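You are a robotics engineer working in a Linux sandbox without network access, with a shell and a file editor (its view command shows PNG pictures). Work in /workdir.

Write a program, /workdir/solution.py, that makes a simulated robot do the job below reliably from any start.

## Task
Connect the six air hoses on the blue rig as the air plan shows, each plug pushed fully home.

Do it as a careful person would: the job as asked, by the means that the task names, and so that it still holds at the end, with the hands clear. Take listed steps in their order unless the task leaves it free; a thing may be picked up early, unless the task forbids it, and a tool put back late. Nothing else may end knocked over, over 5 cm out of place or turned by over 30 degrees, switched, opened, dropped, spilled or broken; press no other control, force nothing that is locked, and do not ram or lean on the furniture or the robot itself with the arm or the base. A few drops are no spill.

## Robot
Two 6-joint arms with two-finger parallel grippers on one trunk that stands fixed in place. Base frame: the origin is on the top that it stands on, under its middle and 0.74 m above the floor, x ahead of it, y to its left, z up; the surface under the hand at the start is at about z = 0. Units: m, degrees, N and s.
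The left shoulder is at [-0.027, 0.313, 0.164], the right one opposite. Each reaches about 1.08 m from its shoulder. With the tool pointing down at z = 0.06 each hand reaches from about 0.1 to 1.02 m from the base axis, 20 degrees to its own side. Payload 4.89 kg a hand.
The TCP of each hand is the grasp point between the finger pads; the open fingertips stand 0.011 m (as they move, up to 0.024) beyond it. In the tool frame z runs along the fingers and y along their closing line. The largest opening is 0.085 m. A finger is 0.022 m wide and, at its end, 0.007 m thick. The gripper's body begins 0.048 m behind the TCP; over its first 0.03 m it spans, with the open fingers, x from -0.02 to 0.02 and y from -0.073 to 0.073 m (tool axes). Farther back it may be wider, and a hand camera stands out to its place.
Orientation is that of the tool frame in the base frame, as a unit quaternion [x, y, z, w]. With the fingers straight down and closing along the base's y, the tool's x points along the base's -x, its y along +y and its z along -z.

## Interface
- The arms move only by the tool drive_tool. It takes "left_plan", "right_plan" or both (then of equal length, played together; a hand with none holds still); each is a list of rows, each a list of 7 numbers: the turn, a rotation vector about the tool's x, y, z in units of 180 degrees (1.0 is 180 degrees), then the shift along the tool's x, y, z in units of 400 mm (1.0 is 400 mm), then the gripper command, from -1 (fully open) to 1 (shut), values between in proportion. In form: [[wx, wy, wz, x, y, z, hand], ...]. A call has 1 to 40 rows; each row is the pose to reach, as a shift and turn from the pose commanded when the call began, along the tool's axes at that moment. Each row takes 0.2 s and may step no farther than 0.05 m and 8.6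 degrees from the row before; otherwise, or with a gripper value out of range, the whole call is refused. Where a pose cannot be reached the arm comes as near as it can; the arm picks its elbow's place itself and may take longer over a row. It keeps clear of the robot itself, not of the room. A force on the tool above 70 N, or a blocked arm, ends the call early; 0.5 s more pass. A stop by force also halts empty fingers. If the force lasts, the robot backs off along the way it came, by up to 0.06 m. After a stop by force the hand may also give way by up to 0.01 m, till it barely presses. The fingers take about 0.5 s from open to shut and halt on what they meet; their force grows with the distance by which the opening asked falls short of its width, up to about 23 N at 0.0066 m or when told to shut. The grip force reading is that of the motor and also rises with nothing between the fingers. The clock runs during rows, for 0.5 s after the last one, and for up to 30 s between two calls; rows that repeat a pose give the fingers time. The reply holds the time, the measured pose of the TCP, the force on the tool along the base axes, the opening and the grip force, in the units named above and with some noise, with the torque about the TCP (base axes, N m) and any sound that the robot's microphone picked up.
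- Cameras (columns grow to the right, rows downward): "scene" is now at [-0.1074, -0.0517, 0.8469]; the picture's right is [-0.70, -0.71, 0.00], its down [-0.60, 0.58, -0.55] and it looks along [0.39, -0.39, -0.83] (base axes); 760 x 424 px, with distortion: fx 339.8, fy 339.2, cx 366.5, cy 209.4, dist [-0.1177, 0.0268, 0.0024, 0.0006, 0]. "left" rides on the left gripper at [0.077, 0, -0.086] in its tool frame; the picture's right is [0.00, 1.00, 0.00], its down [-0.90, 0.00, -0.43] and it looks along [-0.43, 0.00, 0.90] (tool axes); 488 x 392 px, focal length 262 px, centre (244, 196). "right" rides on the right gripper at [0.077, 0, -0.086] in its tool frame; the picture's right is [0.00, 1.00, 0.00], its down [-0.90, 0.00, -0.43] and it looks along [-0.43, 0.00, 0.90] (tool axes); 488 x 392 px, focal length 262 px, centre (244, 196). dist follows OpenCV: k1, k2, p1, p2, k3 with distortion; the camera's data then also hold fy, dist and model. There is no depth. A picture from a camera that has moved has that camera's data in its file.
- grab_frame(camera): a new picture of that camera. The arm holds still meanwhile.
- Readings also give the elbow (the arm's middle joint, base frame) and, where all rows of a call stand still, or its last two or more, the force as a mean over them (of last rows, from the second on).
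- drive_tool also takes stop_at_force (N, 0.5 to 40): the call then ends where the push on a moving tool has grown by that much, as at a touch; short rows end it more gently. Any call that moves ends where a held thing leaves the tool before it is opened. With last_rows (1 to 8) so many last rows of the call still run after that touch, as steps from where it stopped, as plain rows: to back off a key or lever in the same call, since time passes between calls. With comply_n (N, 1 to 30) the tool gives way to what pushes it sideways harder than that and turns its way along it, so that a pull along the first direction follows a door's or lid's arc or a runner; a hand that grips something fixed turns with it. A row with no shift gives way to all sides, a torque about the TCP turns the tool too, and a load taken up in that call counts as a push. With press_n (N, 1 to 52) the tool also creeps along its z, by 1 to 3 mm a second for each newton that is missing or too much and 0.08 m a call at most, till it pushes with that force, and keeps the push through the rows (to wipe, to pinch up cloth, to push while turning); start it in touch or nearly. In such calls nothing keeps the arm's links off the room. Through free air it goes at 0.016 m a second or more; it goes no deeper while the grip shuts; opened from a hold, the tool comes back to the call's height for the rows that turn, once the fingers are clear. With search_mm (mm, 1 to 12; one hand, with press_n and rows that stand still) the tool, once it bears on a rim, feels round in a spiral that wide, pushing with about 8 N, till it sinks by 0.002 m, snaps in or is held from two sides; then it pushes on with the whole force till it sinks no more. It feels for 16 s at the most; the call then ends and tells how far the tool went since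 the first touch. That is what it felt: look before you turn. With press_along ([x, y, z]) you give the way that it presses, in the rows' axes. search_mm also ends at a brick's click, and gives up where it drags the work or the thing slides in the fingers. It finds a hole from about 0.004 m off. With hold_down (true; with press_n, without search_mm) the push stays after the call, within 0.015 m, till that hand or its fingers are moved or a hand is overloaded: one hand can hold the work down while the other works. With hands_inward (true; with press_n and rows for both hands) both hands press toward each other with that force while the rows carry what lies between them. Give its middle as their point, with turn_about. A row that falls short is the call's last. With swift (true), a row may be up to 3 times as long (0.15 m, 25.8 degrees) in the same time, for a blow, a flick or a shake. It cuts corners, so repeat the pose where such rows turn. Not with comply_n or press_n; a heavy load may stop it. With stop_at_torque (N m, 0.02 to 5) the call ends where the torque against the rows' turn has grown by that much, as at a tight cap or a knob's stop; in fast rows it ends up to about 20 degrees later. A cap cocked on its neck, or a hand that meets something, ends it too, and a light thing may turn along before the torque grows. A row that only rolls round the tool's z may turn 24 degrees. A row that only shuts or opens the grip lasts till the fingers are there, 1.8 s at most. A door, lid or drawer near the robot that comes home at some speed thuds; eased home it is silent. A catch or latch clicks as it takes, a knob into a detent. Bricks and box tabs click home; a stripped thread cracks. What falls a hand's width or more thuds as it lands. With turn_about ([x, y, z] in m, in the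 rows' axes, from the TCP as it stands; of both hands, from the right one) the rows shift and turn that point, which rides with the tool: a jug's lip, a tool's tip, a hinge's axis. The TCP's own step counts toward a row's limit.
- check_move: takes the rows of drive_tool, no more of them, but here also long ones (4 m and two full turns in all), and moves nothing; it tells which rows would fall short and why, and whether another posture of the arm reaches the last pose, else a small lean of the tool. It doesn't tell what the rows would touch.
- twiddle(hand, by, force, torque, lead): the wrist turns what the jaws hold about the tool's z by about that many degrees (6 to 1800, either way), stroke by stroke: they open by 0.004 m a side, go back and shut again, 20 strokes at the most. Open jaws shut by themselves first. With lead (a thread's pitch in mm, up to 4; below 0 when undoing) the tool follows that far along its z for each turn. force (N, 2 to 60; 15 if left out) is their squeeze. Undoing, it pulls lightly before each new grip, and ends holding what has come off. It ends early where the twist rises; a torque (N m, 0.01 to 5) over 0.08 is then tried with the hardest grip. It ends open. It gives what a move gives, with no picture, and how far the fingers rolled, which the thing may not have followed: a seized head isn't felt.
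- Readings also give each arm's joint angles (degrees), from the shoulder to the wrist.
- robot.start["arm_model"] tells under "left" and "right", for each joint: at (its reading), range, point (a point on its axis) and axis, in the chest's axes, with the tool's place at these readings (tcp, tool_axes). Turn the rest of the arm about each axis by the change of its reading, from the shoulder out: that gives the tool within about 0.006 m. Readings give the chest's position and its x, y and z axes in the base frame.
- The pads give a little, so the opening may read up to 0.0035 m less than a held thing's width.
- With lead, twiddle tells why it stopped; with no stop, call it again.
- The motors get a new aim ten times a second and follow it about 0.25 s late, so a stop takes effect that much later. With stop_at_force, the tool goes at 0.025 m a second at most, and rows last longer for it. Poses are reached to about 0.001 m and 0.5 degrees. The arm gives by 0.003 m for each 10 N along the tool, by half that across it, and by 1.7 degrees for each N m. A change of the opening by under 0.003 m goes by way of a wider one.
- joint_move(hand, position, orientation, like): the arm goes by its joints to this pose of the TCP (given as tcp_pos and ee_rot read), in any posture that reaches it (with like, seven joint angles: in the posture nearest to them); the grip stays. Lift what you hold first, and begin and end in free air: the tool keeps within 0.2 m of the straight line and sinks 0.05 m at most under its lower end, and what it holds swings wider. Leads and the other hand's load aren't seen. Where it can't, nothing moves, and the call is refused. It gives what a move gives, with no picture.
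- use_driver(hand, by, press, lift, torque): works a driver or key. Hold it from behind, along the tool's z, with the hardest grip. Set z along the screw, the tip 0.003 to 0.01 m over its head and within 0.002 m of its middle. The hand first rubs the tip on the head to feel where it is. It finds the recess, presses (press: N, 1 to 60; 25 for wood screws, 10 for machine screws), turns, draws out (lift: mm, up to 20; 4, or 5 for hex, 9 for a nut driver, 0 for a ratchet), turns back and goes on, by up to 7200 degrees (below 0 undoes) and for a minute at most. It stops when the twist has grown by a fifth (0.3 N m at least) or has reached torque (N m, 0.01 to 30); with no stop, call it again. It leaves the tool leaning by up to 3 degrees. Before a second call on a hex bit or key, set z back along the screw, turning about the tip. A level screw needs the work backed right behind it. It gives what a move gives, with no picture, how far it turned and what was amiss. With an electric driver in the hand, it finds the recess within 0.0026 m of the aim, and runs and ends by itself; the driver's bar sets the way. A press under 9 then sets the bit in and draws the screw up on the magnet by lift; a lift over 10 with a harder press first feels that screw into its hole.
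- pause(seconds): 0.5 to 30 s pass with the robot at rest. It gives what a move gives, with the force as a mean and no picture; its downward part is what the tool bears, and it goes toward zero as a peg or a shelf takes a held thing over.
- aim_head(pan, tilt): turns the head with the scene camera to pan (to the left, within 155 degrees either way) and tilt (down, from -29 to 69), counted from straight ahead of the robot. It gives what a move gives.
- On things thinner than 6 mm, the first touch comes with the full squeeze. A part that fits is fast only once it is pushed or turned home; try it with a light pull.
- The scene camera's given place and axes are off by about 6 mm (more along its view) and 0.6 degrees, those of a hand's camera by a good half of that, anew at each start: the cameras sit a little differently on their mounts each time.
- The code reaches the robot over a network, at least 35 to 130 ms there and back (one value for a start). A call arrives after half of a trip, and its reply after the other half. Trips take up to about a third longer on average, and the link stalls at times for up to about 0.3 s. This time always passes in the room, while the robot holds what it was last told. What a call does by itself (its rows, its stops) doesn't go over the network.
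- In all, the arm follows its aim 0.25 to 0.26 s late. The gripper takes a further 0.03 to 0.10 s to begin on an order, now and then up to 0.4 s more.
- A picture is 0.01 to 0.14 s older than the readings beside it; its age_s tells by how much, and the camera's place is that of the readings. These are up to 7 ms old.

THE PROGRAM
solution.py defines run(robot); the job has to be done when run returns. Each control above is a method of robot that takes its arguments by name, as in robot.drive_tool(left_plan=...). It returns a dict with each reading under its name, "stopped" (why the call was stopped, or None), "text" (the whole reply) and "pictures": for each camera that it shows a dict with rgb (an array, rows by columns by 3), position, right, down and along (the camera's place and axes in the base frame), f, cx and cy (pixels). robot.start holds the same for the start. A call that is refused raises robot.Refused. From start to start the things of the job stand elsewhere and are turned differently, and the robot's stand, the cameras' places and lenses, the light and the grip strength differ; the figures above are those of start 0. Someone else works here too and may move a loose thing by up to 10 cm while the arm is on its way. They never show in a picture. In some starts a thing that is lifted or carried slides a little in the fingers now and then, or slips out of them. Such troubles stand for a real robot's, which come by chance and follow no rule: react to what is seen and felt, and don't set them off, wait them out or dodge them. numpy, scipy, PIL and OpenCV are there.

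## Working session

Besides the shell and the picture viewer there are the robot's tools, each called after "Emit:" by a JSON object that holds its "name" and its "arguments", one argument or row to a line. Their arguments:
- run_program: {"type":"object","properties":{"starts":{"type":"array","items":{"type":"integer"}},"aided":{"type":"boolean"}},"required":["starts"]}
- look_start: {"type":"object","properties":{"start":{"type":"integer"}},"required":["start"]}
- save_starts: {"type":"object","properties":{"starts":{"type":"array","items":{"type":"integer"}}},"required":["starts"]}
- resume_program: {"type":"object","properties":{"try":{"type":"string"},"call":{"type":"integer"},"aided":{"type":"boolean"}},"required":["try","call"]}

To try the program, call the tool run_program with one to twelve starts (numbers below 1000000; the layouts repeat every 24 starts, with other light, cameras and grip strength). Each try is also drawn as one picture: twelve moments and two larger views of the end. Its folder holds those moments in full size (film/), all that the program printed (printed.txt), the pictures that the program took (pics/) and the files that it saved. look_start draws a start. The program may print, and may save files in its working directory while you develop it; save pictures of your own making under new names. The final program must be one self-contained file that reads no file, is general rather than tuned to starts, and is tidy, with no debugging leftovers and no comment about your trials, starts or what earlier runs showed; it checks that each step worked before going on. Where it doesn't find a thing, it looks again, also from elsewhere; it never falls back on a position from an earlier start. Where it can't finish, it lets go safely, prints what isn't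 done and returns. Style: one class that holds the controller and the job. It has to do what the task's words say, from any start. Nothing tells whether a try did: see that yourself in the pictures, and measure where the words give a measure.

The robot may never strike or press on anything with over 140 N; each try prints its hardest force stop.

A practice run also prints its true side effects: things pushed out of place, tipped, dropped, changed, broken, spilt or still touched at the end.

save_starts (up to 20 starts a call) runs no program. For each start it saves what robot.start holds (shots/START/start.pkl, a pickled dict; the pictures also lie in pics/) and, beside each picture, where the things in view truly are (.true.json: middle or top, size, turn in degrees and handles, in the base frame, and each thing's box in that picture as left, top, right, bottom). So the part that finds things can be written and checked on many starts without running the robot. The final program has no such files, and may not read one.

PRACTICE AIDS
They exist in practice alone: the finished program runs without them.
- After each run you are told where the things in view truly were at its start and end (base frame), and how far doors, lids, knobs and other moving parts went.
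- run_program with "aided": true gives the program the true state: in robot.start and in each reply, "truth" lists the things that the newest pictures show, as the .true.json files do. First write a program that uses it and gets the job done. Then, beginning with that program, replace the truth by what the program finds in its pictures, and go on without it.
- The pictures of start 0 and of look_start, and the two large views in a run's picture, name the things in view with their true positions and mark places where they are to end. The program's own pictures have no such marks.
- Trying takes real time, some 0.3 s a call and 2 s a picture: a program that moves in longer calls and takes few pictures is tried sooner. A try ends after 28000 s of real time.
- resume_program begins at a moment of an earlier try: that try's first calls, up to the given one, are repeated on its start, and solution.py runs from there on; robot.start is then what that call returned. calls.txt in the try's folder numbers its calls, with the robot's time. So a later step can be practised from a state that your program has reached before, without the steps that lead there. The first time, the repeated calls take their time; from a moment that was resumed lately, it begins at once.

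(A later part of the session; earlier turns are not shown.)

```bash
cd /workdir && cat dev/hook.py dev/r1.py dev/ed.py dev/d.py b.sh lf.sh lg.sh sm.sh
```

```text
# ---- development only
import builtins as _b, time as _time, pickle as _pickle
_LOG = open('log.txt', 'w')
def log(*a): _b.print(*a, file=_LOG, flush=True)
np.set_printoptions(precision=4, suppress=True, linewidth=200)
class Spy:
    def __init__(s, robot):
        s.r, s.start, s.Refused, s.n, s.truth, s.t0 = robot, robot.start, robot.Refused, 0, robot.start.get('truth'), _time.time()
    def __getattr__(s, name):
        f = getattr(s.r, name)
        def call(**k):
            t = _time.time(); r = f(**k); s.n += 1
            if name == 'grab_frame': s.truth = r.get('truth')
            elif name == 'drive_tool':
                h = 'left' if 'left_plan' in k else 'right'
                odd = [x[:60] for x in (r['stopped'], r.get('heard'), *[q for q in r if 'out of reach' in q]) if x]
                F = r.get(h + '_mean force', r[h + '_contact_force'])
                if odd or np.linalg.norm(F) > 3 or VERBOSE:
                    log('   #%d %s rows %d t %.0f F %s gap %s %s %s' % (s.n, h, len(k[h + '_plan']), r['time'], F, r[h + '_finger_gap'], {a: b for a, b in k.items() if a[-5:] != '_plan' and a != 'press_along'} or '', odd or ''))
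            return r
        return call
VERBOSE = False
_drive = HoseJob.drive
def drive(s, poses, **o):
    ok = _drive(s, poses, **o); hand = next(iter(poses)); points, rots = poses[hand]
    if s.state['stopped'] and ('blocked' in s.state['stopped'] or 'passed' in s.state['stopped']):
        q = inverse(hand, *s.pose(hand)); log('BLOCK', s.state['stopped'][:200], '| q', np.degrees(q).round(1), 'tcp', s.pose(hand)[0], 'aim', points[-1], 'margins', s.margins(hand, q)[:11].round(3), 'other', np.degrees(s.joints(HANDS[hand == 'left'])).round(0))
    short = [k for k in s.state if 'out of reach' in k]
    if short:
        log('SHORT', [l for l in s.state['text'].split('\n') if 'reach' in l])
        for h in poses: q = inverse(h, *s.pose(h)); log('  ', h, np.degrees(q).round(), s.margins(h, q)[:11].round(3))
    return ok
HoseJob.drive = drive

def _wrap(name, fmt):
    f = getattr(HoseJob, name)
    def g(s, *a, **k):
        t = _time.process_time()
        try: r = f(s, *a, **k)
        except Failed as e:
            log(' !', name, 'failed:', e); raise
        log(' ', name, '#%d' % s.robot.n, fmt(s, r, *a), '(%.0f s)' % (_time.process_time() - t)); return r
    setattr(HoseJob, name, g)
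def show(o):
    return '%s %s lean%.0f f%+.0f c%.2f%s from%.0f' % (o.hand[0], o.part, np.degrees(np.arcsin(o.axes[2, 2])), np.sign(o.axes[2, 0]), o.cost, '' if o.ready else ' UNREADY', np.degrees(np.arctan2(-(o.frame @ o.axes)[1, 2], -(o.frame @ o.axes)[0, 2])) % 360)
def where(s):
    t = []
    for h, hold in s.held.items():
        p, ax = s.held_pose(hold, s.joints(h)); t.append('%s %s %s' % (h[0], p.round(3), ax[:, 2].round(2)))
    return ' '.join(t)
def tru(s, c):
    return [(np.array(t.get('middle', t.get('top'))), t.get('turn')) for t in (s.robot.truth or []) if t['name'] == c + ' hose plug']
def plugs_text(ps): return ' | '.join('%s %s %.2f' % (p.shoulder, p.along.round(2), p.score) for p in ps)
_wrap('find_plugs', lambda s, r, c, *a: '%s: %s' % (c, plugs_text(r)))
_wrap('choose_pick', lambda s, r, h, c, v: '%s %s' % (c, r and show(r) + ' fitter ' + r.fitter))
_wrap('carry', lambda s, r, e: 'c%.2f (%d of %d) %s %s twist %.0f' % (r[0], [x is r for x in e].index(True), len(e), r[2:] or '', where(s), np.degrees(s.twist)))
_wrap('take', lambda s, r, o, v: '%s gap %s' % (show(o), s.state[o.hand + '_finger_gap']))
_wrap('push_home', lambda s, r, o, p: '%s %s %s' % (p, r, [l[-28:] for l in s.state['text'].split('\n') if 'search' in l or 'touch' in l]))
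_wrap('calibrate', lambda s, r, h: '%s %d %s' % (h, len(r), s.rig_fit.get(h)))
_look = HoseJob.look
VIEWS = []
def look(s, c):
    v = _look(s, c); v.truth = s.robot.truth; v.n = s.robot.n; VIEWS.append(slim(v)); return v
HoseJob.look = look
def dump(j):
    vs = VIEWS
    _pickle.dump(dict(views=vs, rig=j.rig, fit=j.rig_fit, mount=j.mount, white=j.white), open('data.pkl', 'wb'))
def dangle(s, hand, colour, port, tag):
    s.look(hand); home = s.port(port, hand)
    log('   ', tag, 'tcp', s.pose(hand)[0] - home, [(np.array(t['centre']) - home).round(3).tolist() + [t['yaw'], t['tilt']] for t in s.robot.truth or [] if t['name'] == colour + ' hose plug'],
        [(np.array(t['corners']) - home).round(3).tolist() for t in s.robot.truth or [] if t['name'] == colour + ' air hose'])

def true_plugs(s, colour, ref=0):
    return [(np.array(t['centre']) - ref).round(3).tolist() + [t['yaw'], t['tilt']] for t in s.robot.truth or [] if t['name'] == colour + ' hose plug']
_wrap('sight_plug', lambda s, r, h, c: '%s truth %s' % (r and [v.n for v in r], true_plugs(s, c)))
_wrap('sight_lying', lambda s, r, c: 'under %s truth %s' % (s.lying[c].under, true_plugs(s, c)))
_inspect = HoseJob.inspect
def inspect(s):
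    log('== inspect #%d' % s.robot.n); save_state(s); n = len(VIEWS); seated = dict(s.seated); _inspect(s)
    log('CHECK', [k for k in seated if k not in s.seated], 'views', [v.n for v in VIEWS[n:]], [hose_error(s, c) for c in PLAN if s.connected(c)])
HoseJob.inspect = inspect
_line = HoseJob.line
def line(s, hand, *a, **k):
    ok = _line(s, hand, *a, **k)
    if 'search_mm' in k and not s.snapped() and hand in s.held:
        hold = s.held[hand]; p, rot = s.pose(hand); ax = rot @ hold.axes.T; sh = p - ax @ hold.at
        port = min(PLAN[hold.plug.colour], key=lambda n: np.linalg.norm(s.port(n) - sh)); home = s.port(port, hand)
        log('NOSNAP', port, show(hold), 'model shoulder', sh - home, 'along', ax[:, 2].round(2), 'az', ax[:, 0].round(2), 'T', s.state[hand + '_wrist_torque'], [l[-70:] for l in s.state['text'].split('\n') if 'search' in l or 'touch' in l])
        st = s.state; v = s.look(hand); s.state = st; log('    pic', v.n, 'true', true_plugs(s, hold.plug.colour, home))
    return ok
HoseJob.line = line
_wrap('give_way', lambda s, r, h: '%s side %s tool %s' % (h, r.round(2), (r @ s.aim[h][1]).round(2)))
_wrap('set_down', lambda s, r: '')
def hose_error(s, c):
    for v in VIEWS[::-1][:4]:
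        for t in v.truth or []:
            if t['name'] == c + ' air hose' and 'corners' in t:
                P = np.array(t['corners']); fine = make_interp_spline(np.arange(31), s.hoses[c], 1)(np.linspace(0, 30, 200))
                nom = hose_curve(s.port(PLAN[c][0]), -UP, s.port(PLAN[c][1]), -UP)
                return '%s %.3f/%.3f' % (c, distances(P, fine).min(-1).max(), distances(P, nom).min(-1).max())
def print(*a): log('PRINT', *a); _b.print(*a)
_work = HoseJob.work_on
def work_on(s, c):
    log('==', c, '#%d t %.0f' % (s.robot.n, s.state['time'])); save_state(s)
    try: _work(s, c)
    except Failed as e:
        log(' !! ', e); s.dev_fails = getattr(s, 'dev_fails', 0) + 1
        if s.dev_fails >= MAX_FAILS: raise KeyboardInterrupt
        raise
HoseJob.work_on = work_on
MAX_FAILS = 5
def slim(v): return SimpleNamespace(**{**vars(v), 'maps': {}, 'range': None, 'clear': (v.clear * 255).astype(np.uint8)})
def save_state(s):
    d = {k: v for k, v in vars(s).items() if k not in ('robot', 'state', 'overview', 'plans')}
    d['overview'] = [v.n for v in s.overview]
    d['state'] = {k: v for k, v in s.state.items() if k != 'pictures'}
    _pickle.dump(d, open('state%04d.pkl' % s.robot.n, 'wb'))


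def restore(j, run, start, n):
    f = '/workdir/runs/%03d_start%d/' % (run, start)
    d = _pickle.load(open(f + 'state%04d.pkl' % n, 'rb')); d.pop('state'); d.pop('dev_fails', 0); vars(j).update(d); j.robot.n = n
    want = j.overview; V = {}
    for v in _pickle.load(open(f + 'data.pkl', 'rb'))['views']:
        if v.n <= n: VIEWS.append(SimpleNamespace(**vars(v)))
        if v.n in want:
            j.place(v, j.mount[v.camera]); v.clear = v.clear.astype(np.float32) / 255; h, w = v.clear.shape
            px = np.stack(np.meshgrid(np.arange(1.5, w, 4), np.arange(1.5, h, 4)), -1)
            v.range = cv2.resize(j.sight_range(v.pos, rays(v, px)).astype(np.float32), (w, h)); V[v.n] = v
    j.overview = [V[i] for i in j.overview]
def find_resume(robot):
    import glob
    t = robot.start['time']; best = None
    for f in glob.glob('/workdir/runs/*/state*.pkl'):
        if int(f.split('/')[3][:3]) in RESUME_RUNS:
            st = _pickle.load(open(f, 'rb'))['state']
            e = abs(st['time'] - t) + 100 * np.abs(np.r_[st['left_tcp_pos'], st['right_tcp_pos']] - np.r_[robot.start['left_tcp_pos'], robot.start['right_tcp_pos']]).sum()
            if best is None or e < best[0]: best = (e, f)
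    a = best[1].split('/'); log('resume', best)
    return int(a[3][:3]), int(a[3].split('start')[1]), int(a[4][5:9])
def run(robot):
    import traceback
    robot = Spy(robot); j = HoseJob(robot)
    try:
        j.run()
    except (Exception, KeyboardInterrupt): log(traceback.format_exc())
    finally: dump(j)
    log('done %.0f s' % (_time.time() - robot.t0), j.seated)
def sub(f,a,b,n=1):
    s=open(f).read(); assert s.count(a)>=1,(f,a); open(f,'w').write(s.replace(a,b) if n==0 else s.replace(a,b,n))
A='/workdir/src/a_head.py'; B='/workdir/src/b_motion.py'; C='/workdir/src/c_plugs.py'; D='/workdir/src/d_plan.py'; E='/workdir/src/e_job.py'
import os; os.environ["OPENBLAS_NUM_THREADS"]="1"
import pickle,sys,time,os,glob
os.chdir('/workdir/tmp'); exec(''.join(open(f).read() for f in sorted(glob.glob('/workdir/src/*.py')))); os.chdir('/workdir')
np.set_printoptions(precision=4, suppress=True, linewidth=200)
class R: pass
def job(s):
    r=R(); r.start=pickle.load(open(f'shots/{s%24}/start.pkl','rb')); return HoseJob(r)
def fixv(j,v):
    v.clear=v.clear.astype(np.float32)/255; h,w=v.clear.shape; v.maps={}
    px=np.stack(np.meshgrid(np.arange(1.5,w,4),np.arange(1.5,h,4)),-1)
    v.range=cv2.resize(j.sight_range(v.pos,rays(v,px)).astype(np.float32),(w,h))
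def data(s):
    f=sorted(glob.glob(f'runs/01[4-6]_start{s}/data.pkl'))[-1]; d=pickle.load(open(f,'rb')); j=job(s)
    j.rig,j.rig_fit,j.mount=d['rig'],d['fit'],d['mount']
    for v in d['views']: fixv(j,v)
    j.choose_parking()
    for h in HANDS: j.balance(h,[v for v in d['views'] if v.camera==h]); j.aim[h]=forward(h,j.parking[h])
    return j,d['views']
STARTS=[0,2,6,7,8,12,13,14,21]
_D={}
def load(run,s,n=None):
    """job with the state saved at call n (or the last before it), and the views by call number"""
    f=f'runs/{run:03d}_start{s}'
    if f not in _D: _D[f]=pickle.load(open(f+'/data.pkl','rb'))
    d=_D[f]; j=job(s)
    st=sorted(glob.glob(f+'/state*.pkl')); st=[x for x in st if n is None or int(x[-8:-4])<=n][-1]
    vars(j).update(pickle.load(open(st,'rb')))
    V={}
    for v in d['views']:
        if v.clear.dtype==np.uint8:
            j.place(v,j.mount[v.camera]); fixv(j,v)
        V[v.n]=v
    j.overview=[V[i] for i in (sum(j.overview.values(),[]) if isinstance(j.overview,dict) else j.overview) if i in V]
    return j,V
def truth(v,name): return [t for t in v.truth or [] if t['name']==name]
def crop(v,p,r=50,z=3,marks=()):
    c=project(v,p); M=np.array([[z,0,z*(r-c[0])],[0,z,z*(r-c[1])]]); im=cv2.warpAffine(v.rgb,M,(2*r*z,2*r*z),flags=cv2.INTER_CUBIC)[...,::-1].copy()
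    cl=cv2.warpAffine(v.clear,M,(2*r*z,2*r*z)); im[(cl>0.3)&(cl<0.7)]=(0,255,255)
    for m in marks:
        q=(project(v,m)@M[:,:2].T+M[:,2]).reshape(-1,2)
        for a in q: cv2.circle(im,tuple(np.round(a).astype(int).tolist()),2,(255,0,255),-1)
    cv2.putText(im,str(v.n),(5,15),0,0.5,(0,255,255),1); return im
def sheet(ims,cols,out='tmp/m.png'):
    ims=list(ims)
    while len(ims)%cols: ims.append(ims[0]*0)
    cv2.imwrite(out,np.vstack([np.hstack(ims[i:i+cols]) for i in range(0,len(ims),cols)]))
cd /workdir; cat src/*.py dev/hook.py dev/${1:-r1}.py > solution.py; python3 -m pyflakes solution.py 2>/dev/null | head; python3 -c "import ast;ast.parse(open('solution.py').read())"
# usage: lf.sh RUN START [lines before]: the failures with what led to them
W=${W:-230} sh /workdir/lg.sh $1 $2 | grep -v "^PRINT\|^ ! \|give_way\|^<run_path\|^Keyboard\|choose_pick" | sed "s/stopped in row//; s/ hand): the force on the tool chang.*/)/; s/{'stop_at_force': \(.*\)}/sf\1/" | grep -B${3:-7} "^ !!\|NOSNAP\|BLOCK\|SHORT\|^CHECK \[.[A-Z0-9]"
# usage: lg.sh RUN START [from-pattern]
grep -v "press_n\|stop_at_force': 8} $\|^  File\|^    [a-z~^]\|^Traceback\|^During\|^$\|^     " /workdir/runs/$(printf %03d $1)_start$2/log.txt | cut -c1-${W:-210}
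for d in /workdir/runs/$(printf %03d $1)_start*; do echo "-- $(basename $d)"; grep "^ !!\|^done\|Error\|SHORT\|MOVE\|force'\] *$\|^CHECK" $d/log.txt | cut -c1-200; done
```

```bash
cd /workdir && sed -n 300,314p src/a_head.py; for s in 6 14 8 2 12 13 21; do echo $s $(grep "^done" runs/034_start$s/log.txt | cut -c1-20) $(grep "^== [a-z]* #.* t " runs/034_start$s/log.txt | tail -1) $(grep -o "([0-9]* s)" runs/034_start$s/log.txt | tr -d '(s)' | paste -sd+ | bc) pics $(ls runs/034_start$s/pics/*.png | wc -l); done; du -sh runs; df -h /workdir | tail -1; cat dev/m1.py | head -70
```

```text
    """A plug's pose, set flat on the table if it nearly is."""
    if abs(shoulder[2] + along[2] * SLEEVE[0] / 2 - SLEEVE[2]) > tolerance or abs(along[2]) > 0.055:
        return shoulder, along
    return np.r_[shoulder[:2], SLEEVE[2]], unit(along * LEVEL)


def hose_curve(start, start_along, end, end_along, length=HOSE_LENGTH):
    """The curve of a hose between two plugs, given by their shoulders and directions."""
    start, end = start + CONE[0] * start_along, end + CONE[0] * end_along
    t = np.linspace(0, 1, 31)[:, None]
    pull = np.linspace(0.02, 0.25, 47)[:, None, None]
    curves = ((1 - t) ** 3 * start + 3 * t * (1 - t) ** 2 * (start - pull * start_along)
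              + 3 * t ** 2 * (1 - t) * (end - pull * end_along) + t ** 3 * end)
    return curves[np.abs(np.linalg.norm(np.diff(curves, axis=1), axis=-1).sum(-1) - length).argmin()]

6 done 1105 s {'5': 'o == yellow #222 t 806 pics 52
14 done 1871 s {'BLOW': == blue #385 t 1514 pics 96
8 done 1670 s {'5': 'o == green #324 t 1355 pics 83
2 done 1281 s {'5': 'o == green #288 t 1077 pics 80
12 done 1169 s {'5': 'o == red #254 t 888 pics 84
13 done 833 s {} == orange #100 t 400 pics 39
21 done 1458 s {'BLOW': == green #314 t 1180 pics 86
2.3G	runs
/dev/vda        252G  3.8G   78G   5% /
exec(open('dev/d.py').read())
import traceback
class Mock:
    class Refused(Exception): pass
    def __init__(s,j): s.j=j; s.t=0
    def drive_tool(s,**k):
        j=s.j; st=dict(j.state); st.update(text='',stopped=None,heard=None)
        for h in HANDS:
            if h+'_plan' in k:
                rows=np.array(k[h+'_plan']); p,r=j.aim[h]
                d=np.linalg.norm(np.diff(np.vstack([np.zeros(3),rows[:,3:6]*0.4]),axis=0),axis=1)
                R_=Rotation.from_rotvec(np.vstack([np.zeros(3),rows[:,:3]*np.pi])); a=np.degrees((R_[:-1].inv()*R_[1:]).magnitude())
                assert d.max()<=0.05 and a.max()<=8.6,(d.max(),a.max())
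                dt=0.5+np.maximum(0.2,d/0.025*('stop_at_force' in k)).sum()
                st[h+'_tcp_pos']=p+r@rows[-1,3:6]*0.4; st[h+'_ee_rot']=Rotation.from_matrix(r@R_[-1].as_matrix()).as_quat()
                st[h+'_finger_gap']=j.gap[h] if j.gap[h]>0 else WIDTHS[j.want[h]]
        if 'press_n' in k: st['heard']='snap'; h=[x[:-5] for x in k if x.endswith('_plan')][0]; st[h+'_tcp_pos']=st[h+'_tcp_pos']-0.035*UP; dt=6
        s.t+=dt; st['time']=s.t
        return st
def show(o): return '%s %s lean%.0f f%+.0f c%.2f%s' % (o.hand[0], o.part, np.degrees(np.arcsin(o.axes[2, 2])), np.sign(o.axes[2, 0]), o.cost, '' if o.ready else ' UNREADY')
class Dry(HoseJob):
    def look(s,c): return SimpleNamespace(pos=s.aim[c][0]+s.aim[c][1]@CAMERA_AT)
    def clutter(s,o,v): return 0
    def find_hose(s,*a): return True
    def note_crossings(s,*a): pass
    def inspect(s): pass
    def pinned(s,p,v): return True
    def find_plugs(s,colour,views,*a):
        g=s.loose[colour]
        if s.home(colour): return [plug_at(colour,g.shoulder,g.along)]
        d=heading(s.rng.uniform(0,360)); return [plug_at(colour,g.shoulder+0.05*d,unit(-UP+0.45*heading(s.rng.uniform(0,360))))]
    def sight_again(s,o,v): return o.plug.shoulder,o.plug.along
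    def take(s,o,v): s.want[o.hand]=o.part; HoseJob.take(s,o,v); s.txt+=' [%s]'%show(o)
    def carry(s,e):
        r=HoseJob.carry(s,e); s.txt+=' c%.2f(%d/%d)%s tw%.0f'%(r[0],[x is r for x in e].index(True),len(e),r[2] if r[2:] else '',np.degrees(s.twist)); return r
L=pickle.load(open('tmp/lying.pkl','rb'))
def dry(st):
    r=R(); r.start=pickle.load(open(f'shots/{st%24}/start.pkl','rb')); j=Dry(r); j.robot=Mock(j); j.want={}; vars(j).update(L[st]); j.lying=dict(j.lying)
    for h in j.lying.values(): h.plugs=[plug_at(p.colour,p.shoulder,p.along,p.score) for p in h.plugs]
    j.choose_parking(); j.working='right'
    for h in HANDS: j.aim[h]=forward(h,j.parking[h])
    print('== start',st,j.rig.round(2)); fails=0
    while j.next_hose() and fails<4:
        c=j.next_hose(); j.txt=''; t0=j.robot.t; c0=time.process_time()
        while not j.connected(c) and fails<4 and j.next_hose()==c:
            try: j.work_on(c)
            except Failed as e:
                j.txt+=' !!%s'%e; fails+=2; j.failures[c]+=1; tb=traceback.extract_tb(e.__traceback__); j.txt+=str([f.name for f in tb][2:])
                pickle.dump({k:v for k,v in vars(j).items() if k not in ('robot','plans')},open('tmp/dry%d.pkl'%st,'wb'))
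        print('%-6s t%.0f cpu%.0f'%(c,j.robot.t-t0,time.process_time()-c0),j.txt,flush=True)
    return j
if __name__=='__main__':
    for st in map(int,sys.argv[1:]): dry(st)bash: bc: command not found
bash: bc: command not found
bash: bc: command not found
bash: bc: command not found
bash: bc: command not found
bash: bc: command not found
bash: bc: command not found
```

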